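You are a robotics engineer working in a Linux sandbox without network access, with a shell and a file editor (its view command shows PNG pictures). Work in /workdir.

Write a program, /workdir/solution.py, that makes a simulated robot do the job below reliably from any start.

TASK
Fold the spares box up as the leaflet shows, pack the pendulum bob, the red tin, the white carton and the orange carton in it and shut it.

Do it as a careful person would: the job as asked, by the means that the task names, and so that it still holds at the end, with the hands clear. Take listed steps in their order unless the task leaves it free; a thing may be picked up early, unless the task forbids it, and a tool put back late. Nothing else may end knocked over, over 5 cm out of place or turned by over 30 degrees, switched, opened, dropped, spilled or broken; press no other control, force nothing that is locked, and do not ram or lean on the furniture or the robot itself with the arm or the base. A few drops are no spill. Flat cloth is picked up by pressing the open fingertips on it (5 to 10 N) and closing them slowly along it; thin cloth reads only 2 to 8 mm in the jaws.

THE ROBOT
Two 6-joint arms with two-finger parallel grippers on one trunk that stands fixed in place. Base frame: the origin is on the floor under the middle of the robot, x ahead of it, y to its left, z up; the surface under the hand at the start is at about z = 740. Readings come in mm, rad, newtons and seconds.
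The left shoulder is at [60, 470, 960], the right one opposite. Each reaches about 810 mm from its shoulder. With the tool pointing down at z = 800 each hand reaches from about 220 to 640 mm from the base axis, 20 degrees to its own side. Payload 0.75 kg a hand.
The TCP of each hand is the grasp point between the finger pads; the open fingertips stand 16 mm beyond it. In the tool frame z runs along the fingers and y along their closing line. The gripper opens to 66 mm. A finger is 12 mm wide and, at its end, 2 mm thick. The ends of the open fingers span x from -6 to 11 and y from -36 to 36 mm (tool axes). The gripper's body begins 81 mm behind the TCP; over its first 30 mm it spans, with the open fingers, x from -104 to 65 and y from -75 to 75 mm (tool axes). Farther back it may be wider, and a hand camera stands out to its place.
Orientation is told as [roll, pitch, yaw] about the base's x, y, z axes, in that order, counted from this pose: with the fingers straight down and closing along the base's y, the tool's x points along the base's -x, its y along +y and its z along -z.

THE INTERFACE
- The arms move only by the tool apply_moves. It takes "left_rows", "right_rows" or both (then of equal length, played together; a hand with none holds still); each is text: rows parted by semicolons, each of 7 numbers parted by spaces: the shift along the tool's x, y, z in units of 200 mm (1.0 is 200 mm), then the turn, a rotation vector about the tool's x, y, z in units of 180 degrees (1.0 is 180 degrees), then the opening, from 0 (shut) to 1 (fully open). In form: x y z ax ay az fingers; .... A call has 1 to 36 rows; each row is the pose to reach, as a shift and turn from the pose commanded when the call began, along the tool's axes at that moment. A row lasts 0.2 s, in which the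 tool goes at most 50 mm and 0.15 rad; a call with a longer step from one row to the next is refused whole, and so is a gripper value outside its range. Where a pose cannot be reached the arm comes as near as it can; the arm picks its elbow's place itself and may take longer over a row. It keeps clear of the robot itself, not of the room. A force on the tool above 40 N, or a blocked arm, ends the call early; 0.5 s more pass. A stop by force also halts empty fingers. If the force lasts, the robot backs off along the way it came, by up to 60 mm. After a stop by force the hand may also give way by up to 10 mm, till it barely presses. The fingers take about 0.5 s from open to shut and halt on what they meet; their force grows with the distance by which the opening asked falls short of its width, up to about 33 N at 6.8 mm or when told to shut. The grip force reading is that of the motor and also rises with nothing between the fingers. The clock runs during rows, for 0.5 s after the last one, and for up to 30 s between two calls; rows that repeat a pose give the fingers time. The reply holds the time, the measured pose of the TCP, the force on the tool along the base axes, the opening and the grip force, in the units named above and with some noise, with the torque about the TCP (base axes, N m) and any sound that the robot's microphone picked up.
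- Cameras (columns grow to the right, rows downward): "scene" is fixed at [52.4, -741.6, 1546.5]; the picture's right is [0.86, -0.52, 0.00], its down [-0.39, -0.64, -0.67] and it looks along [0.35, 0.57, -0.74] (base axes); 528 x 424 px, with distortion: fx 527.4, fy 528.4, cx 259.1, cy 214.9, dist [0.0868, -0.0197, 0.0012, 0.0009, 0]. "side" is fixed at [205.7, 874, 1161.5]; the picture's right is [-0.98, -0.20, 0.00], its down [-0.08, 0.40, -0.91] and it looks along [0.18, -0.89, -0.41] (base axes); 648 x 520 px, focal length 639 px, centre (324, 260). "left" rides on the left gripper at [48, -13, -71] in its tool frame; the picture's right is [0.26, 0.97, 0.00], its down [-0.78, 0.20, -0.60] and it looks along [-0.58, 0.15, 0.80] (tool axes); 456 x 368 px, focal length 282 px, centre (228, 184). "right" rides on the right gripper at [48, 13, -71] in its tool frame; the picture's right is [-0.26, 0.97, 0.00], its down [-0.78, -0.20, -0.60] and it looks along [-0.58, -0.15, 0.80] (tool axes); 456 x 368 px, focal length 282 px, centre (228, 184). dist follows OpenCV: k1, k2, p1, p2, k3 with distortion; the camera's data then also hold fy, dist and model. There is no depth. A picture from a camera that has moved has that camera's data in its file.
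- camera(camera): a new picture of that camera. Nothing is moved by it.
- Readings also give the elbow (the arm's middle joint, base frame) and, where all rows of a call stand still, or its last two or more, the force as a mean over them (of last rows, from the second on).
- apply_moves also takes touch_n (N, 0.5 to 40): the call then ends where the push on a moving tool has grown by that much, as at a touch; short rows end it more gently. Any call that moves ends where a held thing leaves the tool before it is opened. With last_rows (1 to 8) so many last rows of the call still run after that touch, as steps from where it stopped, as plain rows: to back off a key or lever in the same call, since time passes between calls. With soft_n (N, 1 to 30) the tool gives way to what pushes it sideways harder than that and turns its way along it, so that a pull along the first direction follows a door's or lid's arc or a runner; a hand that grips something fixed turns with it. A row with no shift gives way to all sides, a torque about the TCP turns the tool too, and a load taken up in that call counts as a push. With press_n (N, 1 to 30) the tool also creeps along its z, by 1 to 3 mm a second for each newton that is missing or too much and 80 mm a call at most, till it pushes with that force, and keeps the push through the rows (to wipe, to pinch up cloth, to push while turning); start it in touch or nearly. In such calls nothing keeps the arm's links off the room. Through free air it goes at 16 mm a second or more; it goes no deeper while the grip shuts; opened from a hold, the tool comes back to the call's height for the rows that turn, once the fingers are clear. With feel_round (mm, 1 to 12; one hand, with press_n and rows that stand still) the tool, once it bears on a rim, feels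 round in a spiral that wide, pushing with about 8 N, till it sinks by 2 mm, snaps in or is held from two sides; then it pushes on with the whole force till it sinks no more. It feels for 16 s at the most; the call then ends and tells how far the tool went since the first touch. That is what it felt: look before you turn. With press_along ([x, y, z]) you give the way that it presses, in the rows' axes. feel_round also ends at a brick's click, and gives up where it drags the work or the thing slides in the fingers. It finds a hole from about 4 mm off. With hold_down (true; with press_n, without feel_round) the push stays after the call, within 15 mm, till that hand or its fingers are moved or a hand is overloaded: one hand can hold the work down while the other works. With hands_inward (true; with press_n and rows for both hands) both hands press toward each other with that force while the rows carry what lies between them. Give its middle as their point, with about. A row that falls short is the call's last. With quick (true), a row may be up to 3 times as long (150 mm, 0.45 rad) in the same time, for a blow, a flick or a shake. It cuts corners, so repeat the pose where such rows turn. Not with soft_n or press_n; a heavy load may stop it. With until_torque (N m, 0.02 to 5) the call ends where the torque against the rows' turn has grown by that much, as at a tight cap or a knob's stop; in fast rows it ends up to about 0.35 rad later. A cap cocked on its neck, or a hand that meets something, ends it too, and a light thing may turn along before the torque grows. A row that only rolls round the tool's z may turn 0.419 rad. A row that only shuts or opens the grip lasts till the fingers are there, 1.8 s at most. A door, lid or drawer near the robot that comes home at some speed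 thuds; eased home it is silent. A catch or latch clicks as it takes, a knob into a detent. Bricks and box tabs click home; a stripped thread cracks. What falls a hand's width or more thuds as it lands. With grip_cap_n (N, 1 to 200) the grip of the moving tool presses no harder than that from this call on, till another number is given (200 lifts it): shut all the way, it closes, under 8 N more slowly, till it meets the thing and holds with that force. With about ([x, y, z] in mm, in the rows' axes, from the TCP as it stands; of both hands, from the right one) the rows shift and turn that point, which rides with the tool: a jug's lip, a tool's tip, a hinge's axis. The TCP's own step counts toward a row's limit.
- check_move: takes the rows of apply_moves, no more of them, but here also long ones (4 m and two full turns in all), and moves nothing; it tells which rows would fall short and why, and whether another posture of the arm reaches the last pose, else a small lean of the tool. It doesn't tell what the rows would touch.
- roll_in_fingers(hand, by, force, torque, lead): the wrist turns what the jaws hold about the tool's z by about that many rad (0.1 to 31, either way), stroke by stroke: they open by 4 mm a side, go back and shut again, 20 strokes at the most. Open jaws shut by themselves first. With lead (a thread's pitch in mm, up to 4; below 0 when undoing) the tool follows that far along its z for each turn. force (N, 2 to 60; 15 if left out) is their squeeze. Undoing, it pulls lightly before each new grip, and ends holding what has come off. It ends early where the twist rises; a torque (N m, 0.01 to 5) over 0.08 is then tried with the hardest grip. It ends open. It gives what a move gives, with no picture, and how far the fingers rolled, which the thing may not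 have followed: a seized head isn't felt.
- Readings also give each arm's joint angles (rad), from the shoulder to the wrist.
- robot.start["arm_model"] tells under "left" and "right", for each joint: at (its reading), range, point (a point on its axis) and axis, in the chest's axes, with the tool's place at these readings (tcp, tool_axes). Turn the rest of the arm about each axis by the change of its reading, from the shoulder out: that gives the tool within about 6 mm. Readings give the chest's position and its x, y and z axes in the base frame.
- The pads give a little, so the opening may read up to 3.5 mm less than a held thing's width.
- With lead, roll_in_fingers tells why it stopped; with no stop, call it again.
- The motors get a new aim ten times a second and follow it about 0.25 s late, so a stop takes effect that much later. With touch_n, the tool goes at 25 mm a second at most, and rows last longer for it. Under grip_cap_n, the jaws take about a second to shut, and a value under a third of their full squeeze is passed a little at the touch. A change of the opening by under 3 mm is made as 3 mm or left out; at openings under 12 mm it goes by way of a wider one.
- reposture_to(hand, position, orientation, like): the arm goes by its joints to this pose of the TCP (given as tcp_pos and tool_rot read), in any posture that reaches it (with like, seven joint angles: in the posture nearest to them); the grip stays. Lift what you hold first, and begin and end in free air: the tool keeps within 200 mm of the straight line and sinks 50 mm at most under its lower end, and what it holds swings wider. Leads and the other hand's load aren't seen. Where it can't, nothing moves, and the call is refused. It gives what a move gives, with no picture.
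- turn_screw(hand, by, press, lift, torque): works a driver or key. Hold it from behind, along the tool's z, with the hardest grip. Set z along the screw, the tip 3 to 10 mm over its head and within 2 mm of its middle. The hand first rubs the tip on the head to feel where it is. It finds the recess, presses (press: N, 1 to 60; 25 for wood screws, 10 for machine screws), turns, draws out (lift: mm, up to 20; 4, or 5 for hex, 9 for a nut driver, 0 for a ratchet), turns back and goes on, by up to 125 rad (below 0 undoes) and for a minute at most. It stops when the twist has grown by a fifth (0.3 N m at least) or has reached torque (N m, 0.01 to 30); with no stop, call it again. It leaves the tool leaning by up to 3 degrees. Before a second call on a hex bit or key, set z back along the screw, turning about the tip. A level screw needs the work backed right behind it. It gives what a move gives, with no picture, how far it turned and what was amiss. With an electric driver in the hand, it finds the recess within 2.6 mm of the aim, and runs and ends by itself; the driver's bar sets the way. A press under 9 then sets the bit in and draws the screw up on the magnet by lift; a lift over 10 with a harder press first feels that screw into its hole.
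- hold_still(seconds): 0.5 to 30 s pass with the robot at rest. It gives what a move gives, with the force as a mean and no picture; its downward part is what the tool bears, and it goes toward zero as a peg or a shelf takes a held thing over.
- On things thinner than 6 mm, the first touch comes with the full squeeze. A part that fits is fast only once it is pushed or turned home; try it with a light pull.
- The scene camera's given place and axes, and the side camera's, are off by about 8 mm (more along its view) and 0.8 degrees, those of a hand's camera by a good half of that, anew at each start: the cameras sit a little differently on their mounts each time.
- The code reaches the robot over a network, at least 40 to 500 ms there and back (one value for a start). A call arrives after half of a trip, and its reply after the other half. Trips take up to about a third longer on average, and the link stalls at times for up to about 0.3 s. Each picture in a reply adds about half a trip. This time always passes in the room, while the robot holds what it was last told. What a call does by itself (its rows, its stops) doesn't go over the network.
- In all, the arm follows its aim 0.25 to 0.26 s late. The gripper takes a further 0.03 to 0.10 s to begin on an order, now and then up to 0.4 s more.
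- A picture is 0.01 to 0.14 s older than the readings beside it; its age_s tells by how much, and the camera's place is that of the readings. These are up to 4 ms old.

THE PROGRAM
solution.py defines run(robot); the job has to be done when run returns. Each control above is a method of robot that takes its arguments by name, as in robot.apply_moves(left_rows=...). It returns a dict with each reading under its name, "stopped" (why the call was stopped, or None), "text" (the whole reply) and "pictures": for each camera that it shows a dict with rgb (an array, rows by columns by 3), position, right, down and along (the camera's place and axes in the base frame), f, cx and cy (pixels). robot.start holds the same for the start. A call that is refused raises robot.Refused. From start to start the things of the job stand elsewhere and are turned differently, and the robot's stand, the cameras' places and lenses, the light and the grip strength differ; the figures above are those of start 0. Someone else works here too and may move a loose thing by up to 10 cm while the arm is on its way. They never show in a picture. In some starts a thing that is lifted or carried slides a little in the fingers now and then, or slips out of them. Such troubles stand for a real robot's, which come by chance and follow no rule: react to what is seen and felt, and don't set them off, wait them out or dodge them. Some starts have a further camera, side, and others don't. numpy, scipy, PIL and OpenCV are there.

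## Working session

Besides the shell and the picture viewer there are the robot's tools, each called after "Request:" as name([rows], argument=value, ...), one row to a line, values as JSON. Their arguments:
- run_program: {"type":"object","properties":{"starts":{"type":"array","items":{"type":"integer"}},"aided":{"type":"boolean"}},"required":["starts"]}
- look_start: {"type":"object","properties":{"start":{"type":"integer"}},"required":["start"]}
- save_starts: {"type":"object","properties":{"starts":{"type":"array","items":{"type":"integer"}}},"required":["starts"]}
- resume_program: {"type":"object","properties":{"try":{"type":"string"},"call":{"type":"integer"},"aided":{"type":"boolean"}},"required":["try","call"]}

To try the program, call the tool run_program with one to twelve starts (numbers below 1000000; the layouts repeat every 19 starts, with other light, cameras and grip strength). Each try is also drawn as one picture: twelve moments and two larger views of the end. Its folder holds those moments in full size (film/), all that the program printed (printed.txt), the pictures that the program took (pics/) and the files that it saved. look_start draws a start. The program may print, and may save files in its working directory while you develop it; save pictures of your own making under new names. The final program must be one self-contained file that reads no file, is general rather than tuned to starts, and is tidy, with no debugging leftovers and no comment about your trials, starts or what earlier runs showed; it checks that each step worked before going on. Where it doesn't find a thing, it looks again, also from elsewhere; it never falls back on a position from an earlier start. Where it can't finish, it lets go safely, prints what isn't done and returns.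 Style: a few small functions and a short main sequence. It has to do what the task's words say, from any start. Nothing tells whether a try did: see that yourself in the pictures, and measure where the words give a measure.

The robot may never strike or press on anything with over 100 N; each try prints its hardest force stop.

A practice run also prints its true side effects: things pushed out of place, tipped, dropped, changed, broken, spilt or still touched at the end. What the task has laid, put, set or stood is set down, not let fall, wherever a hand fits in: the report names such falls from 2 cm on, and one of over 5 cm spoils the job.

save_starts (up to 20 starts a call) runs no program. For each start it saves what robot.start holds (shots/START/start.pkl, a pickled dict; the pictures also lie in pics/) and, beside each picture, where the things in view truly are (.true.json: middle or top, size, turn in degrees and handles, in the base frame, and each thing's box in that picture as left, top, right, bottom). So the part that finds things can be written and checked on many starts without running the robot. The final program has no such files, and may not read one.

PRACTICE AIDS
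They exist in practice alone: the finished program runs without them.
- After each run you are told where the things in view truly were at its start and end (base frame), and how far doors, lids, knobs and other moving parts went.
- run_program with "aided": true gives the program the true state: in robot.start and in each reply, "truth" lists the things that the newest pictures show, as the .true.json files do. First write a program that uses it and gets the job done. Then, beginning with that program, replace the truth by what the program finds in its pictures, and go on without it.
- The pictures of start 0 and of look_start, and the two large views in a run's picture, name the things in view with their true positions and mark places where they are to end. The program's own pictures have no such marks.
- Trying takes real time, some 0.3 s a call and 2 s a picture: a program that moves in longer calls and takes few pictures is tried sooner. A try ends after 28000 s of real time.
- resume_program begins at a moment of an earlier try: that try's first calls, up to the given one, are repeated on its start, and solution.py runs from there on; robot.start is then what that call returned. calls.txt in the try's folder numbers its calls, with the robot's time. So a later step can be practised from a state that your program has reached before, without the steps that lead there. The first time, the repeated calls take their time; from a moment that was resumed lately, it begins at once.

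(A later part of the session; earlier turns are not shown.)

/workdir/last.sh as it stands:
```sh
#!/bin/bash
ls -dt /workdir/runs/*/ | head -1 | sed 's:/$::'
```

```bash
cd /workdir; cat work.py; cat aid.py; cat solution.py
```

```text
from look import *

LIFTS = {"inner wall": (0, 142.3, 47.2), "left side": (86.5, -30, 49.5), "right side": (-86.5, -30, 49.5), "left lid wing": (82, -235, 42),
         "right lid wing": (-82, -235, 42), "lid flap": (0, -299.7, 41.3)}
WIDEST = GAP + 1.6
note = lambda *a, **k: None


def lean(toward, degrees):
    """The way that fingers point when they lean by so much from straight down, their tips toward a direction."""
    return unit(toward) * np.sin(degrees * DEG) - Z * np.cos(degrees * DEG)


def cos_sin(degrees):
    return np.cos(degrees * DEG), np.sin(degrees * DEG)


class Straddle:
    """A hand astride a crease: the heel finger pins the flat card inside it, the other one works the panel outside."""

    def __init__(self, arm, box, name):
        *place, self.length = LIFTS[name]
        out = np.cross(Z, PANELS[name].axis)
        self.arm, self.name, self.out = arm, name, box.along(*out)
        self.H = box.T @ frame((*place, 0), np.column_stack([out, np.cross(Z, out), Z]))
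        twists = {}
        for self.heel in (1, -1):
            postures = [arm.posture(self.spot(10, tilt, 60).T) for tilt in (-4, 25)]
            twists[self.heel] = max(9 if q is None else abs(q[5]) for q in postures)
        self.heel = min(twists, key=twists.get)

    def axes(self, tilt):
        return aimed(-self.heel * self.out, lean(self.out, tilt))

    def spot(self, inside, tilt, width, squeeze=0, height=CARD, press=0, pull=0):
        push = -Z * press * np.interp(tilt, (20, 45), (1, 0.7)) - self.out * pull
        spot = hand(put(self.H, (-inside, 0, height)), self.axes(tilt), max(width - 1.6, 0) / GAP, self.heel, push)
        return spot._replace(grip=max(spot.grip - squeeze / GAP, 0))

    def edge(self, inside, angle):
        """How far the panel's edge is from the heel, and at what tilt."""
        c, s = cos_sin(angle)
        x, z = inside + self.length * c + 1.5 * s, self.length * s - 1.5 * c - 1.5
        return np.hypot(x, z), np.arctan2(z, x) / DEG

    def set_down(self, inside, tilt, width):
        self.arm.travel(self.spot(inside, tilt, width, height=75))
        return self.arm.move(*[self.spot(inside, tilt, width, 0, *down) for down in ((12, 0), (CARD, 0), (CARD, 14))], step=14)

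    def let_go(self, inside, tilt):
        width, grip = self.arm.read("grip_width") + 1.6, self.arm.grip
        up = self.spot(inside + 4, tilt, WIDEST, height=9)
        self.arm.move(self.spot(inside, tilt, width)._replace(grip=grip), self.spot(inside, tilt, width, height=6)._replace(grip=grip),
                      up, up, step=8)
        note(self, "open")
        self.arm.move(up._replace(T=frame(Z * 55) @ up.T @ frame(-Z * 25)), free=True)


def pinch_up(fingers, angles=(5, 11, 18, 26, 35, 45), pull=2, last=7):
    """Pinch a flat panel between its edge and the heel, and roll the hand over the heel."""
    arm, length = fingers.arm, fingers.length
    first = min(WIDEST - length - 4, 16)
    fingers.set_down(first, -4, first + length + 4)
    note(fingers, "press")
    arm.move(*[fingers.spot(first + (last - first) * t, -4 + 1.5 * t, length + (first + 4) * (1 - t) + last * t, 4 * t, press=18, pull=pull * t)
               for t in np.linspace(0.2, 1, 5)])
    note(fingers, "pinch")
    for angle in angles:
        tighter = arm.read("grasp_force") < 11.5 and arm.read("grip_width") + 1.6 > length + 1
        width, tilt = fingers.edge(last, angle)
        arm.move(fingers.spot(last, tilt, width, press=18, pull=pull)._replace(grip=arm.grip - tighter * 3.1 / GAP))
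        note(fingers, angle)
        if arm.read("grasp_force") < 2:
            break
    fingers.let_go(last, tilt)


def bend_on(fingers, angle, goal):
    """Bend on a panel that already stands up: the fingers carry its edge till it is steep enough to slide, and then shut on it."""
    arm, length = fingers.arm, fingers.length
    inside = min(WIDEST - 6 - length * np.cos(angle * DEG), length + 7)
    inside = inside if inside > length + 3 else min(inside, length - 10)
    fingers.set_down(inside, -2, min(WIDEST, inside + length * np.cos(angle * DEG) + 12))
    note(fingers, "press")
    overlap, way, tilt = length * np.sin(angle * DEG) - 1, [], -2
    for bend in np.arange(angle, goal + 1, 5):
        (reach, rise), (c, s) = fingers.edge(inside, bend), cos_sin(bend)
        sliding = bend - tilt > 35
        if sliding:
            lever = np.interp(bend, (50, 110), (0, 24))
            tilt = min(45, max(tilt if bend < 110 else 0, np.arctan2(lever * s - 1.5 * c - 1.5, inside + lever * c + 1.5 * s) / DEG))
        else:
            tilt = rise - np.arcsin(min(overlap / reach, 1)) / DEG
        width = reach * np.cos((rise - tilt) * DEG)
        if tilt > 47 or width < 1:
            break
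        if bend > 90 + tilt:
            width = (inside * s + 1.5 + 1.5 * c) / np.sin((bend - tilt) * DEG) if bend < 165 else inside + 24 * c
        way.append(fingers.spot(inside, tilt, width, 1 if sliding else 4, press=17, pull=3))
    arm.move(way[0], way[0], step=1.5)
    note(fingers, "pinch")
    for k in range(1, len(way), 7):
        arm.move(*way[k:k + 7], spin=7.5)
        note(fingers, k)
    fingers.let_go(inside, min(tilt, 45))


class Pin:
    """A hand that pins the base with its fingertips, leaning back out of the other one's way."""

    def __init__(self, arm, box, place, back, slant, press=16):
        back = box.along(*back, 0)
        R = aimed(np.cross(Z, back), lean(-back, slant))
        self.arm, self.at, self.press = arm, box.at(*place, 0), press
        self.R = min((R, R @ turn(Z, 180)), key=lambda axes: -axes[2, 0])
        self.height = CARD + 5 * np.sin(slant * DEG)
        arm.travel(self.lifted(95))
        arm.move(self.lifted(10), self.lifted(0), self.against(np.zeros(3)), step=20)

    def lifted(self, height):
        return hand(self.at + Z * (self.height + height), self.R, 0.3)

    def against(self, force):
        """The Spot that takes most of a force which the other hand puts on the blank."""
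        return hand(self.at + Z * self.height, self.R, 0.3, 0, -0.7 * force * (1, 1, 0) - Z * self.press)

    def bear(self, arm, way, **options):
        """Let the other arm work along a way, and push back meanwhile."""
        return arm.rig.move({arm: way, self.arm: [self.against(spot.load[:3]) for spot in way]}, **options)

    def leave(self):
        self.arm.move(self.lifted(0), self.lifted(15), self.lifted(110), step=20, free=True)


def sweep(fingers, pin, angle, goal, hold=0):
    """Push a raised panel over with the outer finger while the other hand holds the blank."""
    arm, length = fingers.arm, fingers.length

    def spot(bend, clear=0, lift=0, push=1):
        c, s = cos_sin(bend)
        lever = np.interp(bend, (angle, 100), (length, length - 12))
        x, z = (length if bend < 90 else lever) * c + 1.5 * s, max(length * s - 13, 2) if bend < 90 else lever * s + 1.5 - 1.5 * c
        force = push * fingers.H[:3, :3] @ vec(-6.5 * (s if bend > 90 else 1), 0, 6.5 * min(c, 0))
        return hand(put(fingers.H, (x + clear, 0, z + lift)), fingers.axes(0), 0.5, -fingers.heel, force)
    arm.travel(spot(angle, 7, 80, 0))
    arm.move(spot(angle, 7, 0, 0), spot(angle, 0, 0, 0), step=14)
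    way = [spot(bend) for bend in np.linspace(angle, goal, 21)]
    for k in range(0, 21, 7):
        pin.bear(arm, way[k:k + 7])
        note(fingers, k)
    for _ in range(hold):
        arm.rig.robot.hold_still(seconds=30)
        note(fingers, "held")
    pin.bear(arm, [spot(bend, push=0) for bend in np.linspace(goal, 60, 8)])
    arm.move(spot(60, 5, 60, 0), free=True)


def swing(arm, pin, box, name, point, goal, back):
    """Swing a standing panel round with the shut fingers, which bear on a point of its upper edge."""
    start = box.angles[name]

    def spot(bend, clear=0, lift=0, push=0):
        T = Box(box.T, {**box.angles, name: bend}).frames()[name]
        top = put(T, (*point, 1.5 - 10 - clear))
        return hand(top + R[:, 2] * 18 + Z * lift, R, 0, 0, T[:3, 2] * push)
    for R in leanings(arm, put(box.frames()[name], (*point, 0))):
        way = [spot(bend, push=1.5) for bend in np.linspace(start, goal, int(goal - start) // 7 + 3)]
        if arm.reaches(spot(start, 16, 60), spot(start, 16), *way[::3], way[-1], spot(back, 0, 70)):
            break
    arm.travel(spot(start, 12, 60))
    arm.move(spot(start, 12), spot(start), step=20)
    pin.bear(arm, way)
    note(name, "bent")
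    pin.bear(arm, [spot(bend) for bend in np.linspace(goal, back, 5)])
    arm.move(spot(back, 2, 30), spot(back, 2, 70), free=True)


def fold_ear(arm, pin, box, name):
    u, v = np.sign(PANELS[name].outline[0])
    swing(arm, pin, box, name, (132 * u, 127 * v), 150, 100)


def true_side(arm, pin, box, name):
    swing(arm, pin, box, name, (np.sign(PANELS[name].crease[0]) * 134, 45), 94, 78)


def leanings(arm, point):
    """Turns of the tool that lean ever more, to reach ever farther toward a point."""
    out = (point - arm.points[1]) * (1, 1, 0)
    return [aimed(turn(Z, yaw) @ out, lean(toward, slant))
            for slant in range(0, 46, 9) for toward in (out, -X) for yaw in (90, 120, 60, 150, 30, 180, 0)]


def roll_front(arm, pin, box):
    """Lift the front by its edge, stand it up, roll the inner wall over the ears and squeeze it home."""
    u, v = box.along(1, 0, 0), box.along(0, 1, 0)

    def spot(place, finger, width, slant, aside, push=(0, 0)):
        R = aimed(outer * v, turn(v, -aside) @ lean(-v, slant))
        return hand(box.at(0, *place), R, max(width - 1.6, 0) / GAP, finger * outer, box.along(0, *push))

    def rising(bend):
        c, s = cos_sin(bend)
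        push = np.interp(bend, (15, 40, 90), (6, 4, 3))
        overlap = np.interp(bend, (5, 45), (8, 17))
        return spot((86.5 + 102 * c - overlap * np.interp(bend, (60, 90), (0.5, -0.1)), max(102 * s - overlap, 1)), 1, 36, 28, bend / 6, (-push, 0))

    def rolling(bend, finger, width, slant):
        c, s = cos_sin(bend)
        top = vec(88, 50.5) + (bend / 180) * vec(-7, 0) + min(s, 1) * vec(0, 1.5)
        return spot(top + np.interp(bend, (0, 90, 180), (36, 33, 28)) * vec(-s, c), finger, width, slant, 15, 6 * vec(-c, -s))
    for outer in (1, -1):
        if arm.reaches(rising(0), rising(90)):
            break
    arm.travel(spot((195, 70), 1, 36, 28, 0))
    arm.move(spot((195, 10), 1, 36, 28, 0), spot((195, 1), 1, 36, 28, 0), spot((195, 1), 1, 36, 28, 0, (0, -1)), step=14)
    pin.bear(arm, [spot((185, 1), 1, 36, 28, 0, (-2, -1)), rising(5)], step=4)
    note("front", "push")
    pin.bear(arm, [rising(bend) for bend in (5, 5.5, 6, 7, 8, 9, 10.5, 12)])
    note("front", 12)
    for a in (12, 38, 64):
        pin.bear(arm, [rising(bend) for bend in np.linspace(a + 2, a + 26, 13)])
        note("front", a + 26)
    for a in (0, 40):
        pin.bear(arm, [rolling(bend, 1, 36, 28) for bend in np.linspace(a + 5, a + 40, 8)])
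        note("roll", a + 40)
    pin.bear(arm, [rolling(80, 1, width, 28) for width in np.linspace(36, 0, 6)] + [rolling(80, -1, 0, 0)])
    note("roll", "shut")
    pin.bear(arm, [rolling(80, -1, width, 0) for width in np.linspace(0, 48, 6)])
    note("roll", "open")
    for a in (80, 105, 130, 155):
        way = [rolling(bend, -1, 0, 0) for bend in np.linspace(a + 5, a + 25, 5)]
        way = []
        for bend in np.linspace(a + 5, a + 25, 5):
            inner = put(inv(box.T), tip_of(rolling(bend, -1, 0, 0).T, 0))[1]
            spot_ = rolling(bend, -1, np.interp(bend, (100, 120), (98, 88)) - inner, 0)
            way.append(spot_._replace(load=spot_.load * (bend < 100) + (bend >= 100) * np.r_[0, 0, spot_.load[2], 0, 0, 0]))
        pin.bear(arm, way)
        note("roll", a + 25)
    arm.move(way[-1]._replace(grip=0), way[-1]._replace(grip=0))
    note("roll", "squeeze")
    arm.move(way[-1]._replace(grip=0.4), way[-1]._replace(grip=0.4))
    note("roll", "free")
    arm.move(way[-1]._replace(grip=0.4, T=frame(Z * 90) @ way[-1].T), free=True)
# development helpers: truth logging, saving and restoring the program's state
import sys, pickle, glob, os
from look import *
np.set_printoptions(precision=1,suppress=True,linewidth=220)
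SHORT={'front wall':'F','wall top':'T','inner wall':'I','right side':'RS','left side':'LS','right front ear':'RF','left front ear':'LF','right back ear':'RB','left back ear':'LB','back wall':'B','lid':'LID','left lid wing':'LW','right lid wing':'RW','lid flap':'FL'}
START=int(os.getcwd().split('start')[-1]) if 'start' in os.getcwd() else 14
class Spy:
    def __init__(s,robot):
        s._r=robot; s.start=robot.start; s.Refused=robot.Refused; s.T={}; s.n=0; s.fresh=set(); s.hide=(); s.note(robot.start)
    def note(s,r):
        s.fresh=set()
        for t in r.get('truth',[]) or []: s.T[t['name']]=t; s.fresh.add(t['name'])
    def __getattr__(s,k):
        f=getattr(s._r,k)
        def g(**kw):
            r=f(**kw); s.n+=1; s.note(r); return r
        return g
    def box(s):
        b=s.T['spares box']; return frame([*b['centre'][:2],740],turn(Z,b['yaw']+180))
    def angles(s): return {k:s.T['spares box '+k]['now'] for k,v in SHORT.items() if 'spares box '+k in s.T}
    def ang(s):
        if 'spares box' not in s.T: return ''
        b=s.T['spares box']
        o='box %d %d %.0f%s |'%(*b['centre'][:2],(b['yaw']+360)%360-180,' t%s z%d'%(b['tilt'],b['centre'][2]) if b['tilt'] else '')
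        for k,v in SHORT.items():
            n='spares box '+k
            if n in s.T and (abs(s.T[n]['now'])>1) and v not in s.hide: o+=' %s%s%.1f'%(v,'=' if n in s.fresh else '~',s.T[n]['now'])
        return o
def lean(direction,deg):
    """pointing vector that leans deg from straight down, the tip toward direction"""
    return -Z*np.cos(deg*DEG)+unit(direction)*np.sin(deg*DEG)
def guard(f):
    def run(robot):
        import traceback
        sys.stdout=open('log.txt','w',buffering=1)
        try: f(Spy(robot))
        except Exception: print(traceback.format_exc()[-1200:],flush=True)
    return run
class Dev:
    """state for experiments; saved at checkpoints so that resume_program can pick it up"""
    def __init__(d,s,resume=None,cal='/workdir/runs/025_start%d/cal.pkl'):
        d.s=s; d.rig=Rig(s) if not resume else None
        if resume:
            tr,n=resume; S=pickle.load(open(f'/workdir/runs/{tr}/state_{n}.pkl','rb'))
            now=s.start; s.start=S['start']; d.rig=Rig(s); d.eyes=Eyes(d.rig); d.rig.last=now if 'left_tcp_pos' in now else S['last']; s.n=n; s.T={**S['T'],**s.T}
            for a in (d.rig.left,d.rig.right): a.__dict__.update(S[a.side])
            d.box=Box(S['box'],S['angles']); d.G=S['G']
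        else:
            D=pickle.load(open(cal%START,'rb')); d.eyes=Eyes(d.rig)
            for a in (d.rig.left,d.rig.right): a.errors=D['errors'][a.side]
            d.box=Box(D['box']); d.G=D['box']@inv(D['true'])
        d.L,d.R=d.rig.left,d.rig.right
    def save(d,tag=''):
        S=dict(start=d.s.start,last=d.rig.last,T=d.s.T,box=d.box.T,angles=d.box.angles,G=d.G)
        for a in (d.L,d.R): S[a.side]={k:getattr(a,k) for k in ('errors','aim','wanted','sense','load','grip')}
        pickle.dump(S,open(f'state_{d.s.n}.pkl','wb')); print('== saved',d.s.n,tag)
    def go(d,arm,*way,f=0,tag='',cam=None,**kw):
        ok=arm.move(*way,**kw); d.show(arm,way[-1],f,tag,cam); return ok
    def show(d,arm,want,f=0,tag='',cam=None):
        s=d.s; r=d.rig.last
        for c in (cam or '').split(): s.camera(camera=c)
        Bi=inv(d.box.T); t=put(Bi,tip_of(arm.pose,arm.read('grip_width')/66,f))
        extra=' '.join(str(r[k]) for k in r if 'sound' in k or 'heard' in k)
        dr=Bi[:3,:3]@rotvec(arm.pose[:3,:3]@want.T[:3,:3].T)/DEG; dp=Bi[:3,:3]@(arm.pose[:3,3]-want.T[:3,3])
        print('%3d %s %-6s'%(s.n,arm.side[0],tag),t,'dp',dp,'dr',dr,'F',(Bi[:3,:3]@vec(*arm.read('wrist_force'))).round().astype(int),'g',arm.read('grip_width'),arm.read('grasp_force'),(r['stopped'] or '')[:70],extra,s.ang(),flush=True)
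    def track(d,arm=None,target=(0,-20,0),yaws=(-35,35),pitch=20,quiet=False):
        """vision for the pose, truth for the creases"""
        arm=arm or d.R; T=d.G@d.s.box(); t=put(T,target)
        V=[d.eyes.look(arm,t,turn(Z,bearing(arm,t)+y)@turn(Y,pitch)@aimed(Y),330) for y in yaws]
        T=d.G@d.s.box(); A=d.s.angles()
        fit=fit_box([v for v in V if v],Box(T,A),loose={k:3 for k in A if abs(A[k])>1},reaches=(8,5,3))
        d.box=Box(level(fit.box.T),A)
        if not quiet: print('%3d track'%d.s.n,untwist(inv(T)@fit.box.T)*vec(1,1,1,57,57,57),sum(fit.matched.values()),{SHORT[k]:round(float(fit.box.angles[k]-A[k]),1) for k in A if abs(A[k])>1},d.s.ang())
        return V
def hook(d):
    import work
    d.cam='side'; d.arm=None
    def note(f,tag,cam=True):
        s=d.s
        if isinstance(f,str):
            s.camera(camera=d.cam); r=d.rig.last; a=d.arm or d.L; print(s.n,SHORT.get(f,f),tag,*[put(inv(d.box.T),tip_of(a.pose,a.read('grip_width')/66,k)) for k in (1,-1)],*[(d.box.T[:3,:3].T@vec(*a.read('wrist_force'))).round().astype(int) for a in (d.L,d.R)],'gL',d.L.read('grip_width'),d.L.read('grasp_force'),s.ang(),(r['stopped'] or '')[:60],r.get('sound') or ''); return
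        arm=f.arm
        if cam: s.camera(camera=arm.side)
        Bi=inv(f.H); A,B=[put(Bi,tip_of(arm.pose,arm.read('grip_width')/66,k)) for k in (f.heel,-f.heel)]
        print(s.n,SHORT[f.name],tag,'A',A[[0,2]],'B',B[[0,2]],'phi %.1f'%s.angles()[f.name],'g %.1f/%.1f N %.1f'%(arm.grip*66,arm.read('grip_width'),arm.read('grasp_force')),(Bi[:3,:3]@vec(*arm.read('wrist_force'))).round().astype(int),s.ang()[4:15],(d.rig.last['stopped'] or '')[:70])
    work.note=note
def shove(d,to,arm=None,place=(0,-20),back=(0,-1)):
    import work
    arm=arm or d.R
    pin=work.Pin(arm,d.box,place,back,25); a=pin.at.copy(); way=[]; sh=vec(*to,740)-d.box.T[:3,3]; sh+=unit(sh)*6
    for t in np.linspace(0,1,int(np.linalg.norm(sh)/8)+2):
        pin.at=a+t*sh; way.append(pin.against(-6*unit(sh)))
    arm.move(*way,pin.against(np.zeros(3))); pin.leave(); d.track(arm,target=(0,0,0))
import sys; sys.path.insert(0,'/workdir')
from aid import *
from work import *
@guard
def run(s):
    d=Dev(s,('040_start14',179)); R,L=d.R,d.L; hook(d)
    L.move(Spot(frame(Z*60)@L.pose,L.grip),free=True)
    pin=Pin(L,d.box,(0,60),(0,1),40); d.track(target=(0,-70,0))
    for name in ('right side','left side'):
        sweep(Straddle(R,d.box,name),pin,d.box.angles[name],139 if name[0]=="r" else 146,1); d.track(target=(0,-70,0))
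    for name in ('left back ear','right back ear'):
        fold_ear(R,pin,d.box,name); d.track(target=(0,-70,0))
    pin.leave(); rest(L); s.hide=('RB','LB')
    shove(d,(378,-170)); d.save()
    for k in range(4):
        pinch_up(Straddle(R,d.box,'inner wall'),last=4); d.track()
        if d.box.angles['inner wall']>9: break
    shove(d,(378,-100))
    pin=Pin(R,d.box,(0,-35),(0,-1),30); d.track(L,target=(0,90,0))
    for name in ('left front ear','right front ear'):
        fold_ear(L,pin,d.box,name); d.track(L,target=(0,90,0))
    for name in ('left side','right side'):
        true_side(L,pin,d.box,name); d.track(L,target=(0,90,0))
    d.save()
    roll_front(L,pin,d.box)
    d.track(L,target=(0,60,0))
    d.save(); s.camera(camera='side'); s.camera(camera='scene')
```

```bash
cd /workdir; cat sight.py; cat look.py
```

```text
from core import *
from scipy.optimize import least_squares

CARD = 3.0
MAT, NEUTRAL, BROWN = -0.5, 0.0, 0.39
SIDE = [(86.5, -83.3), (136, -83.3), (136, 83.3), (86.5, 83.3)]
EAR = [(88.5, 83.3), (134.3, 83.3), (134.3, 122), (124.5, 142), (88.5, 142)]
WING = [(82, -293), (124, -278), (124, -190), (116, -172), (107, -159), (95, -148.5), (82, -143)]


def mirrored(outline, u=-1, v=1):
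    return [(a * u, b * v) for a, b in outline]


def whole(half):
    return half + mirrored(half)[::-1]


Panel = namedtuple("Panel", "parent crease axis outline")
PANELS = {
    "base": Panel(None, (0, 0), X, whole([(86.5, -86.5), (86.5, 86.5)])),
    "left side": Panel("base", (86.5, 0), -Y, SIDE),
    "right side": Panel("base", (-86.5, 0), Y, mirrored(SIDE)),
    "left front ear": Panel("left side", (0, 83.3), X, EAR),
    "right front ear": Panel("right side", (0, 83.3), X, mirrored(EAR)),
    "left back ear": Panel("left side", (0, -83.3), -X, mirrored(EAR, 1, -0.995)),
    "right back ear": Panel("right side", (0, -83.3), -X, mirrored(EAR, -1, -0.995)),
    "front wall": Panel("base", (0, 86.5), X, whole([(86, 86.5), (86, 135.5)])),
    "wall top": Panel("front wall", (0, 135.5), X, whole([(83.5, 135.5), (83.5, 142.3)])),
    "inner wall": Panel("wall top", (0, 142.3), X, whole([(83.5, 142.3), (80.5, 189.5), (64, 189.5), (62, 193), (33, 193), (31, 189.5)])),
    "back wall": Panel("base", (0, -86.5), -X, whole([(85, -135.7), (85, -86.5)])),
    "lid": Panel("back wall", (0, -135.7), -X, whole([(82.5, -299.7), (82.5, -135.7)])),
    "left lid wing": Panel("lid", (82, 0), -Y, WING),
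    "right lid wing": Panel("lid", (-82, 0), Y, mirrored(WING)),
    "lid flap": Panel("lid", (0, -299.7), -X, whole([(66, -341), (78, -299.7)])),
}
CREASES = list(PANELS)[1:]


class Box:
    """The spares box: where its base lies, and how many degrees each crease is folded."""

    def __init__(self, T, angles=()):
        self.T, self.angles = T, {**dict.fromkeys(CREASES, 0.0), **dict(angles)}

    def frames(self):
        found = {"base": self.T}
        for name in CREASES:
            panel = PANELS[name]
            found[name] = found[panel.parent] @ about(vec(*panel.crease, CARD / 2), turn(panel.axis, self.angles[name]))
        return found

    def at(self, *point):
        return put(self.T, point)

    def along(self, *direction):
        return self.T[:3, :3] @ vec(*direction)


def rim(outline, step=4):
    """Points round an outline, and the way it runs at each."""
    corners = np.array([(*corner, 0) for corner in outline], float)
    points, ways = [], []
    for a, b in zip(corners, np.roll(corners, -1, 0)):
        count = int(np.linalg.norm(b - a) / step) + 1
        points += [a + (b - a) * t for t in (np.arange(count) + 0.5) / count]
        ways += [unit(b - a)] * count
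    return np.array(points), np.array(ways)


RIMS = {name: rim(panel.outline) for name, panel in PANELS.items()}


def cast_of(rgb):
    """The gains that take a camera's colour cast out, judged by the blue mat."""
    logs = np.log(cv2.GaussianBlur(rgb.astype(np.float32), (0, 0), 1.5) + 4)
    red, green = logs[..., 0] - logs[..., 2], logs[..., 1] - logs[..., 2]
    blue = (red < -0.08) & (green < 0) & (rgb.max(2) > 60)
    blue &= abs(red - np.median(red[blue])) < 0.12
    return np.exp(vec(MAT - np.median(red[blue]), 0.7 * MAT - np.median(green[blue]), 0)).astype(np.float32)


class View:
    """A picture, and the place it was taken from."""

    def __init__(self, picture, gains, arm=None):
        self.picture, self.arm, self.q = picture, arm, arm.q if arm else None
        self.T = arm.eye(self.q) if arm else camera_frame(picture)
        self.rgb = cv2.GaussianBlur(picture["rgb"].astype(np.float32), (0, 0), 0.7) * gains
        self.warmth = np.log((self.rgb[..., 0] + 4) / (self.rgb[..., 2] + 4)) * (self.rgb.max(2) > 25)

    def project(self, points):
        """Pixels of points; not a number for those far out of view."""
        local = put(inv(self.T), points)
        x, y = np.moveaxis(local[..., :2] / np.where(local[..., 2:] > 15, local[..., 2:], np.nan), -1, 0)
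        k1, k2, p1, p2, k3 = self.picture.get("dist", np.zeros(5))
        r = np.where(x * x + y * y < (1.5 if k1 else 30), x * x + y * y, np.nan)
        bulge = 1 + r * (k1 + r * (k2 + r * k3))
        x, y = x * bulge + 2 * p1 * x * y + p2 * (r + 2 * x * x), y * bulge + 2 * p2 * x * y + p1 * (r + 2 * y * y)
        c = self.picture
        return np.stack([x * c["f"] + c["cx"], y * c.get("fy", c["f"]) + c["cy"]], -1)


def sample(image, pixels):
    at = np.nan_to_num(pixels - 0.5, nan=-9).astype(np.float32)
    return cv2.remap(image, at[..., 0], at[..., 1], cv2.INTER_LINEAR, borderValue=(np.nan,) * 3)


def grid(low, high, step, z):
    x, y = np.meshgrid(np.arange(low[0], high[0], step), np.arange(low[1], high[1], step))
    return np.stack([x, y, np.full_like(x, z)], -1).astype(float)


def search_box(views, angles=(), step=4.0):
    """Lay the outline of what is still flat over the pictures of the table at every turn; give the best place and its score."""
    table = grid((-150, -1050), (1000, 550), step, TABLE + CARD)
    warmth = [np.nan_to_num(sample(view.warmth, view.project(table))) for view in views]
    seen = sum((abs(w - BROWN) < 0.17).astype(np.float32) - (w < MAT / 2) for w in warmth)
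    best, half = (-np.inf, None), int(370 / step)
    for yaw in np.arange(-75, 76, 3):
        shape = np.zeros((2 * half + 1,) * 2, np.uint8)
        for panel in PANELS.values():
            cv2.fillPoly(shape, [np.int32(np.round(np.array(panel.outline) @ turn(Z, yaw)[:2, :2].T / step + half))], 1)
        shape = 2.0 * shape - cv2.dilate(shape, np.ones((13, 13)))
        _, score, _, (column, row) = cv2.minMaxLoc(cv2.filter2D(seen, -1, shape.astype(np.float32), borderType=cv2.BORDER_CONSTANT))
        best = max(best, (score * step**2, frame(table[row, column] - CARD * Z, turn(Z, yaw))), key=lambda pair: pair[0])
    return Box(best[1], angles), best[0]


def silhouette(view, box):
    """Points of the box that should stand out against the background: their panels, places and outward ways in the picture."""
    covered, found = np.zeros(view.warmth.shape, np.float32), []
    for name, T in box.frames().items():
        points, ways = RIMS[name]
        lower = 1.8 if T[2, 2] > 0.99 else 0.5
        faces = put(T, [points + lower * Z, points + CARD * Z])
        pixels = view.project(faces)
        run = view.project(faces[0] + ways @ T[:3, :3].T) - pixels[0]
        length = np.linalg.norm(run, axis=1)
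        good = np.isfinite(pixels.sum((0, 2)) + length)
        if good.any():
            cv2.fillConvexPoly(covered, cv2.convexHull(np.int32((pixels[:, good].reshape(-1, 2) - 0.5) * 8)), 1, shift=3)
        good &= length > 0.25
        for sign in (1, -1):
            out = sign * run[good, ::-1] * (1, -1) / length[good, None]
            upper = ((pixels[1] - pixels[0])[good] * out).sum(1) > 0
            found.append((np.full(len(out), name), np.where(upper[:, None], faces[1, good], faces[0, good]), out))
    names, points, out = map(np.concatenate, zip(*found))
    if not len(names):
        return names, points, out
    free = (sample(covered, view.project(points)[:, None] + vec(2, 4, 6)[:, None] * out[:, None]) < 0.5).all(1)
    return names[free], points[free], out[free]


def edge_offsets(view, pixels, out, reach):
    """How far out from each pixel the card gives way to the mat; not a number where it doesn't."""
    steps = np.arange(-reach - 3, reach + 3.1, 0.5)
    line = pixels[:, None] + steps[:, None] * out[:, None]
    warmth, excess = np.nan_to_num(sample(view.warmth, line)), sample(view.rgb[..., 0] - view.rgb[..., 2], line)
    crossing = (warmth[:, :-12] > 0.15) & (warmth[:, 12:] < -0.2)
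    score = crossing * (warmth[:, 5:-7] - warmth[:, 7:-5]) * np.exp(-0.5 * (steps[6:-6] / reach) ** 2)
    first = score.argmax(1)
    window = np.take_along_axis(excess, first[:, None] + np.arange(13), 1)
    card, mat = window[:, 1:3].mean(1, keepdims=True), window[:, -3:-1].mean(1, keepdims=True)
    offsets = steps[first + 2] - 0.25 + 0.5 * np.clip((window[:, 2:11] - mat) / (card - mat + 1e-6), 0, 1).sum(1)
    return np.where(score.max(1) > 0.04, offsets, np.nan)


def edge_equations(view, box, reach):
    """The measured offsets of the silhouette, and how they depend on the box's pose and creases."""
    names, points, out = silhouette(view, box)
    if not len(names):
        return np.zeros((0, 6 + len(CREASES))), np.zeros(0), names
    pixels, frames = view.project(points), box.frames()
    slope = np.stack([((view.project(points + 0.1 * axis) - pixels) * out).sum(1) * 10 for axis in np.eye(3)], 1)
    local = slope @ box.T[:3, :3]
    J = np.hstack([local, np.cross(put(inv(box.T), points), local), np.zeros((len(points), len(CREASES)))])
    for name in set(names):
        mine = names == name
        while name != "base":
            panel, T = PANELS[name], frames[name]
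            lever = points[mine] - put(T, (*panel.crease, CARD / 2))
            J[mine, 6 + CREASES.index(name)] = (np.cross(T[:3, :3] @ panel.axis, lever) * slope[mine]).sum(1)
            name = panel.parent
    return np.nan_to_num(J), edge_offsets(view, pixels, out, reach), names


Fit = namedtuple("Fit", "box spread matched")
FREE = vec(40, 40, 40, 0.1, 0.1, 0.1)
ON_TABLE = vec(15, 15, 0.7, 0.003, 0.003, 0.08)


def fit_box(views, box, doubt=ON_TABLE, loose=(), reaches=(20, 14, 9, 6, 4, 3)):
    """Fit the box to its outline in the views; loose names the creases in doubt, with degrees."""
    prior = np.r_[doubt, [dict(loose).get(name, 0.01) * DEG for name in CREASES]] ** -2.0
    x, fitted = np.zeros(len(prior)), box
    for reach in reaches:
        J, offsets, names = map(np.concatenate, zip(*[edge_equations(view, fitted, reach) for view in views]))
        r, step, blur = np.nan_to_num(offsets), np.zeros(len(x)), max(0.6, reach / 5)
        for widen in (4, 2, 1, 1, 1):
            weight = np.isfinite(offsets) / (1 + ((r - J @ step) / (blur * widen)) ** 2) / (3 * blur) ** 2
            H = J.T @ (J * weight[:, None]) + np.diag(prior)
            step = np.linalg.solve(H, J.T @ (weight * r) - prior * x)
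        x += step
        fitted = Box(box.T @ twist(x), {name: box.angles[name] + x[6 + k] / DEG for k, name in enumerate(CREASES)})
    return Fit(fitted, np.linalg.inv(H), Counter(names[abs(offsets - J @ step) < 1.2]))


ARM_DOUBT = np.r_[vec(2, 0.5, 0.5, 3, 3, 3) * DEG, 8, 8, 4, vec(0.4, 0.4) * DEG, 4, 4, 4, vec(0.4, 0.4, 0.4) * DEG]


def calibrate(sightings):
    """Find each arm's errors from sightings of the flat blank, in groups between which it has been moved; give its last place."""
    arms = list(dict.fromkeys(view.arm for group in sightings for view, _ in group))
    floor = np.diag(vec(0.6, 0.6, 0.6, 0.002, 0.002, 0.002) ** 2)
    terms = [(k, view, inv(fit.box.T) @ view.T, np.linalg.cholesky(np.linalg.inv(fit.spread[:6, :6] + floor)).T)
             for k, group in enumerate(sightings) for view, fit in group]
    starts = [level(group[-1][1].box.T) for group in sightings]

    def unpack(x):
        errors, shifts = np.split(x, [17 * len(arms)])
        places = [T @ twist([100 * a, 100 * b, 0, 0, 0, c]) for T, (a, b, c) in zip(starts, shifts.reshape(-1, 3))]
        return dict(zip(arms, errors.reshape(-1, 17) * ARM_DOUBT)), places

    def misses(x):
        errors, places = unpack(x)
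        return np.concatenate([x] + [weight @ untwist(seen @ inv(view.arm.eye(view.q, errors[view.arm])) @ places[k])
                                     for k, view, seen, weight in terms])

    x = np.r_[np.concatenate([arm.errors / ARM_DOUBT for arm in arms]), np.zeros(3 * len(starts))]
    best = least_squares(misses, x, loss="soft_l1", f_scale=2, max_nfev=20)
    errors, places = unpack(best.x)
    for arm in arms:
        arm.errors = errors[arm]
    return Box(places[-1]), np.sqrt(np.mean(best.fun[len(x):].reshape(-1, 6) ** 2, 1))


def level(T):
    """The same place, laid flat on the table."""
    return frame((*T[:2, 3], TABLE), turn(Z, np.arctan2(T[1, 0], T[0, 0]) / DEG))
from sight import *

REST = {"left": vec(340, 260, 930), "right": vec(340, -400, 930)}
SURVEY = [(-70, 10, -20), (-60, -10, 25), (-25, 30, 0), (-10, -15, -30), (10, -15, 30), (25, 30, 0), (60, -10, -25), (70, 10, 20)]


class Eyes:
    """The cameras, each with its colour cast taken out."""

    def __init__(self, rig):
        self.rig = rig
        self.gains = {name: cast_of(picture["rgb"]) for name, picture in rig.robot.start["pictures"].items()}

    def view(self, name):
        arm = getattr(self.rig, name, None)
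        return View(self.rig.robot.camera(camera=name)["pictures"][name], self.gains[name], arm)

    def look(self, arm, target, R, distance=310):
        """A view of target with the tool turned to R, from as near to that distance as the arm can get."""
        wish = target - R @ (arm.mount[:3, 2] * distance + arm.mount[:3, 3])
        wish = np.clip(wish, (280, -999, TABLE + 130), (470, 999, 999))
        for retreat in np.arange(0, 0.8, 0.08):
            spot = Spot(frame(wish + retreat * (REST[arm.side] - wish), R), arm.grip)
            if arm.reaches(spot):
                arm.travel(spot)
                return self.view(arm.side)
        return None


def bearing(arm, point):
    return np.arctan2(*(point - arm.points[1])[1::-1]) / DEG


def survey(eyes, arm, box):
    """Sightings of the flat blank from many turns of the wrist."""
    target, found = box.at(0, 20 if arm.side == "left" else -40, 0), []
    for yaw, pitch, roll in SURVEY:
        R = turn(Z, bearing(arm, target) + yaw) @ turn(Y, pitch) @ turn(X, roll) @ aimed(Y)
        view = eyes.look(arm, target, R)
        if view:
            fit = fit_box([view], search_box([view])[0], FREE)
            print(arm.side, yaw, pitch, roll, view.T[:3, 3].round(), view.q.round(1), sum(fit.matched.values()), (untwist(inv(box.T) @ fit.box.T) * vec(1, 1, 1, 57, 57, 57)).round(1))
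            if sum(fit.matched.values()) > 100:
                found.append((view, fit))
    rest(arm)
    return found


def rest(arm):
    arm.travel(Spot(frame(REST[arm.side], aimed(Y)), arm.grip))
```

View /workdir/start0/pics/000_scene.png

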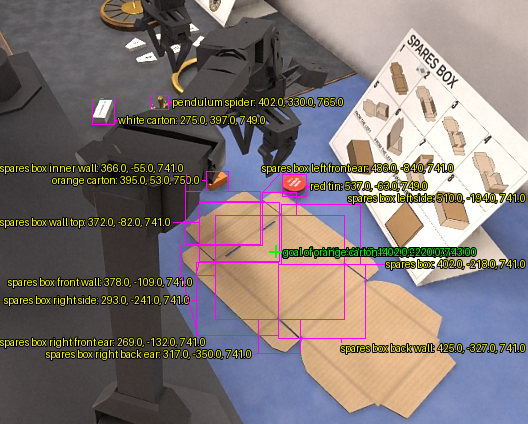

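```bash
cd /workdir; cat runs/054_start14/log.txt | tail -32; ls v runs/054_start14 runs/054_start14/pics | head -60; cat strip.py mont.py off.py
```

```text
263 I 35 A [-0.5  5.1] B [40.3 27.7] phi 25.0 g 42.5/45.1 N 6.8 [10 -8 11] 385 -170 2  
265 I 45 A [-0.8  4.9] B [35.5 33.8] phi 34.4 g 42.5/44.8 N 6.0 [ 7 -6  8] 385 -170 2  
267 I open A [-8.   7.8] B [44.8 49.9] phi 12.4 g 66.0/65.9 N 0.1 [-2  0 -7] 385 -175 2  
272 track [-0.3  0.1  0.1  0.1 -0.  -0.1] 422 {'I': 0.7, 'RS': -1.3, 'LS': -0.4, 'RF': 1.0, 'LF': -0.3, 'LB': -1.3} box 385 -175 2 | I~12.4 RS=84.5 LS=84.6 RF=-6.6 LF~-5.1
280 track [-0.9 -1.3 -0.1  0.  -0.   0.4] 232 {'I': -0.0, 'RS': -1.0, 'LS': -0.3, 'RF': 0.6, 'LF': -0.4, 'LB': -1.3} box 393 -104 1 | I=12.8 RS=84.3 LS=84.4 RF=-6.6 LF~-5.1
286 track [-0.4 -0.   0.3  0.  -0.   0.5] 161 {'I': 2.8, 'RS': -1.3, 'LS': 0.6, 'RF': 0.4, 'LF': 0.1, 'LB': -0.5} box 393 -104 1 | I~12.8 RS=84.3 LS=84.4 RF=-6.6 LF=-5.1
290 LF bent [64.5 44.7 34.3] [63.4 43.6 34.3] [-16  21   2] [3 1 9] gL 0.0 22.4 box 393 -104 1 | I=12.8 RS=84.3 LS=76.1 RF=-6.6 LF=149.5  
296 track [-0.8 -0.5  0.1  0.  -0.   0.3] 100 {'I': 1.1, 'RS': -2.1, 'LS': 0.0, 'RF': 0.2, 'LF': 0.0, 'LB': 0.0} box 393 -104 1 | I~12.8 RS=84.3 LS=75.8 RF=-6.6 LF=77.9
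300 RF bent [-61.8  48.3  36.1] [-62.7  47.   36.1] [-11  22   3] [ 2 -1 14] gL 0.0 22.4 box 394 -107 2 | I=12.8 RS=86.3 LS=75.8 RF=155.5 LF=77.8  
306 track [-2.8 -1.1  0.3  0.  -0.  -0.7] 110 {'I': 0.9, 'RS': 0.2, 'LS': 0.0, 'RF': 0.0, 'LF': 0.0, 'LB': 0.0} box 394 -107 2 | I~12.8 RS=80.7 LS=75.8 RF=81.4 LF=77.8
310 LS bent [110.5  41.1  38. ] [109.3  40.   38. ] [ 20 -19  -4] [-3 -4 14] gL 0.0 22.9 box 394 -107 2 | I=12.8 RS=80.7 LS=92.0 RF=81.4 LF=77.8  
316 track [-0.9 -0.5  0.2  0.  -0.  -0.6] 101 {'I': 0.2, 'RS': -0.2, 'LS': 0.0, 'RF': 0.0, 'LF': 0.0, 'LB': 0.0} box 393 -107 2 | I~12.8 RS=80.6 LS=85.1 RF=81.4 LF=77.8
320 RS bent [-99.8  45.3  30.3] [-100.8   44.1   30.3] [-15  26   3] [ 0 -3 12] gL 0.0 22.8 box 393 -107 2 | I=12.8 RS=92.0 LS=85.1 RF=81.4 LF=77.8  
326 track [-2.  -0.4  0.2  0.  -0.  -0.6] 111 {'I': 1.2, 'RS': 0.3, 'LS': 0.0, 'RF': -0.0, 'LF': 0.0, 'LB': 0.0} box 394 -107 2 | I~12.8 RS=85.2 LS=85.1 RF=81.4 LF=77.8
== saved 326 
330 front push [ -3.6 177.3   4.9] [ -4.2 145.7  21.9] [ 9 -6 -6] [-2 -6 12] gL 34.3 0.7 box 393 -107 2 | F=2.7 T=2.1 I=15.7 RS=85.2 LS=85.1 RF=81.4 LF=77.8  
332 front 12 [ -3.3 174.8  12. ] [ -4.  143.3  29.1] [12 -8 -8] [-1 -6 13] gL 34.3 0.4 box 393 -107 2 | F=5.9 T=3.2 I=17.0 RS=85.2 LS=85.1 RF=81.4 LF=77.8  
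334 front 38 [ -2.1 154.6  47.3] [ -3.9 123.   64.3] [ 2  1 -8] [ 1 -4 13] gL 34.3 1.4 box 393 -107 2 | F=22.3 T=9.2 I=25.8 RS=85.1 LS=85.1 RF=81.3 LF=77.8  
336 front 64 [ -0.8 121.   77.5] [-3.9 89.4 94.1] [-9 13  1] [-1 -4 12] gL 34.3 0.9 box 393 -107 2 | F=55.1 T=7.4 I=22.6 RS=83.5 LS=81.1 RF=83.1 LF=81.5  
338 front 90 [-0.2 86.3 88.5] [ -4.6  54.7 104.9] [-7 13  2] [-1 -4 12] gL 34.3 0.2 box 393 -107 2 | F=79.8 T=7.0 I=22.1 RS=82.4 LS=80.2 RF=87.7 LF=87.3  
340 roll 40 [-4.1 59.3 83.1] [-8.9 28.2 99.4] [-6 13  6] [-1 -5 13] gL 33.8 0.0 box 393 -107 2 | F=90.8 T=13.4 I=32.3 RS=82.4 LS=80.2 RF=92.3 LF=91.9  
342 roll 80 [-3.4 49.3 59.8] [-7.9 18.3 75.7] [-5  8  7] [ 0 -1 14] gL 33.5 0.0 box 393 -107 2 | F=89.1 T=17.9 I=75.6 RS=82.4 LS=80.2 RF=89.7 LF=90.2  
344 roll shut [-4.8 51.1 54.5] [-4.8 49.5 54.5] [-11  21   3] [ 1 -2 12] gL 0.0 23.9 box 393 -107 2 | F=85.6 T=14.4 I=88.5 RS=82.3 LS=80.3 RF=88.8 LF=88.6  
346 roll open [-5.2 96.8 55.8] [-5.7 48.5 55.4] [  9 -19   2] [ 1 -2 12] gL 46.7 0.4 box 393 -106 2 | F=47.7 T=13.7 I=99.4 RS=82.6 LS=82.6 RF=80.4 LF=80.4  
348 roll 105 [-5.  85.9 54.2] [-5.6 43.8 54.7] [ 0 -2 10] [-1 -2 13] gL 40.5 0.5 box 393 -106 2 | F=58.8 T=14.2 I=106.9 RS=90.0 LS=90.0 RF=93.0 LF=92.2  
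350 roll 130 [-4.7 77.3 51.8] [-5.2 49.  52.2] [-1 -8 20] [ 0 -1 11] gL 26.7 2.4 box 393 -107 2 | F=69.6 T=13.8 I=106.4 RS=92.0 LS=92.0 RF=103.9 LF=103.6  
352 roll 155 [-4.5 72.4 51.1] [-4.9 55.1 51.8] [  2 -11  17] [-1 -1 12] gL 15.7 0.3 box 394 -107 2 | F=74.1 T=13.6 I=105.9 RS=92.0 LS=92.0 RF=104.1 LF=104.0  
354 roll 180 [-3.3 68.8 51.1] [-3.4 62.9 51.3] [  2 -12  11] [-1 -2 14] gL 4.3 0.1 box 394 -107 2 | F=74.4 T=13.4 I=106.5 RS=92.0 LS=88.4 RF=102.6 LF=88.3  
356 roll squeeze [-2.6 68.  50.5] [-2.7 66.4 50.6] [  2 -10  11] [-1 -1 14] gL 0.0 25.8 box 394 -107 2 | F=74.5 T=13.1 I=107.1 RS=91.0 LS=88.5 RF=97.8 LF=88.2  
358 roll free [-3.7 76.7 52.4] [-4.4 50.1 53.9] [ 0 -5 12] [-1 -1 10] gL 25.1 0.1 box 393 -103 1 | F=71.5 T=12.4 I=107.4 RS=89.4 LS=88.8 RF=90.8 LF=88.1  
363 track [ 0.8 -0.3 -0.3  0.  -0.   0.2] 237 {'F': -1.2, 'T': 0.4, 'I': 0.6, 'RS': -2.9, 'LS': -0.1, 'RF': -0.0, 'LF': -0.8, 'LB': 0.4} box 393 -103 1 | F=49.0 T=5.8 I=62.9 RS=85.1 LS=84.8 RF=82.9 LF=82.7
== saved 363 
runs/054_start14:
calls.txt
film
film.png
log.txt
pics
printed.txt
solution.py
state_248.pkl
state_326.pkl
state_363.pkl

runs/054_start14/pics:
217_right.json
217_right.png
222_right.json
222_right.png
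224_right.json
224_right.png
229_right.json
229_right.png
231_right.json
231_right.png
233_right.json
233_right.png
236_right.json
236_right.png
240_right.json
240_right.png
242_right.json
242_right.png
247_right.json
247_right.png
249_right.json
249_right.png
251_right.json
251_right.png
254_right.json
254_right.png
258_right.json
258_right.png
260_right.json
260_right.png
265_side.json
265_side.png
269_right.json
269_right.png
271_right.json
271_right.png
275_side.json
275_side.png
280_right.json
280_right.png
282_right.json
282_right.png
291_right.json
291_right.png
293_right.json
293_right.png
296_right.json
import glob,cv2,numpy as np,sys,subprocess
D=subprocess.check_output('./last.sh').decode().strip()
cam,n=sys.argv[1],int(sys.argv[2]); box=[int(x) for x in sys.argv[3:7]] or [150,150,450,400]; cols=int(sys.argv[7]) if len(sys.argv)>7 else 4
fs=sorted(glob.glob(f'{D}/pics/*{cam}.png'),key=lambda f:int(f.split('/')[-1].split('_')[0]))[-n:]
ims=[cv2.imread(f)[box[1]:box[3],box[0]:box[2]] for f in fs]
ims+=[ims[0]*0]*(-len(ims)%cols)
cv2.imwrite('v/a.png',np.vstack([np.hstack(ims[i:i+cols]) for i in range(0,len(ims),cols)]))
import sys,cv2,numpy as np
def mont(files,out,cols=3,scale=1.0,rot=False):
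    ims=[]
    for f in files:
        im=cv2.imread(f)
        if rot and ('left' in f.split('/')[-1] or 'right' in f.split('/')[-1]): im=im[::-1,::-1].copy()
        ims.append((im,f))
    h,w=ims[0][0].shape[:2]; w=int(w*scale); h=int(h*scale)
    out_=[]
    for im,f in ims:
        im=cv2.resize(im,(w,h),interpolation=cv2.INTER_CUBIC if scale>=1 else cv2.INTER_AREA)
        cv2.putText(im,f.split('/')[-1][:-4],(4,14),0,0.5,(0,255,255),1); out_.append(im)
    while len(out_)%cols: out_.append(np.zeros_like(out_[0]))
    cv2.imwrite(out,np.vstack([np.hstack(out_[i:i+cols]) for i in range(0,len(out_),cols)]))
if __name__=='__main__':
    mont(sys.argv[4:],sys.argv[1],int(sys.argv[2]),float(sys.argv[3].rstrip('r')),sys.argv[3].endswith('r'))
# offline helpers: a fake robot for kinematics
import pickle
from core import *
np.set_printoptions(precision=2,suppress=True,linewidth=200)
class Fake:
    def __init__(s,n): s.start=pickle.load(open(f'/workdir/shots/{n}/start.pkl','rb'))
def rig(n=14): return Rig(Fake(n))
def lean(direction,deg): return -Z*np.cos(deg*DEG)+unit(direction)*np.sin(deg*DEG)
```

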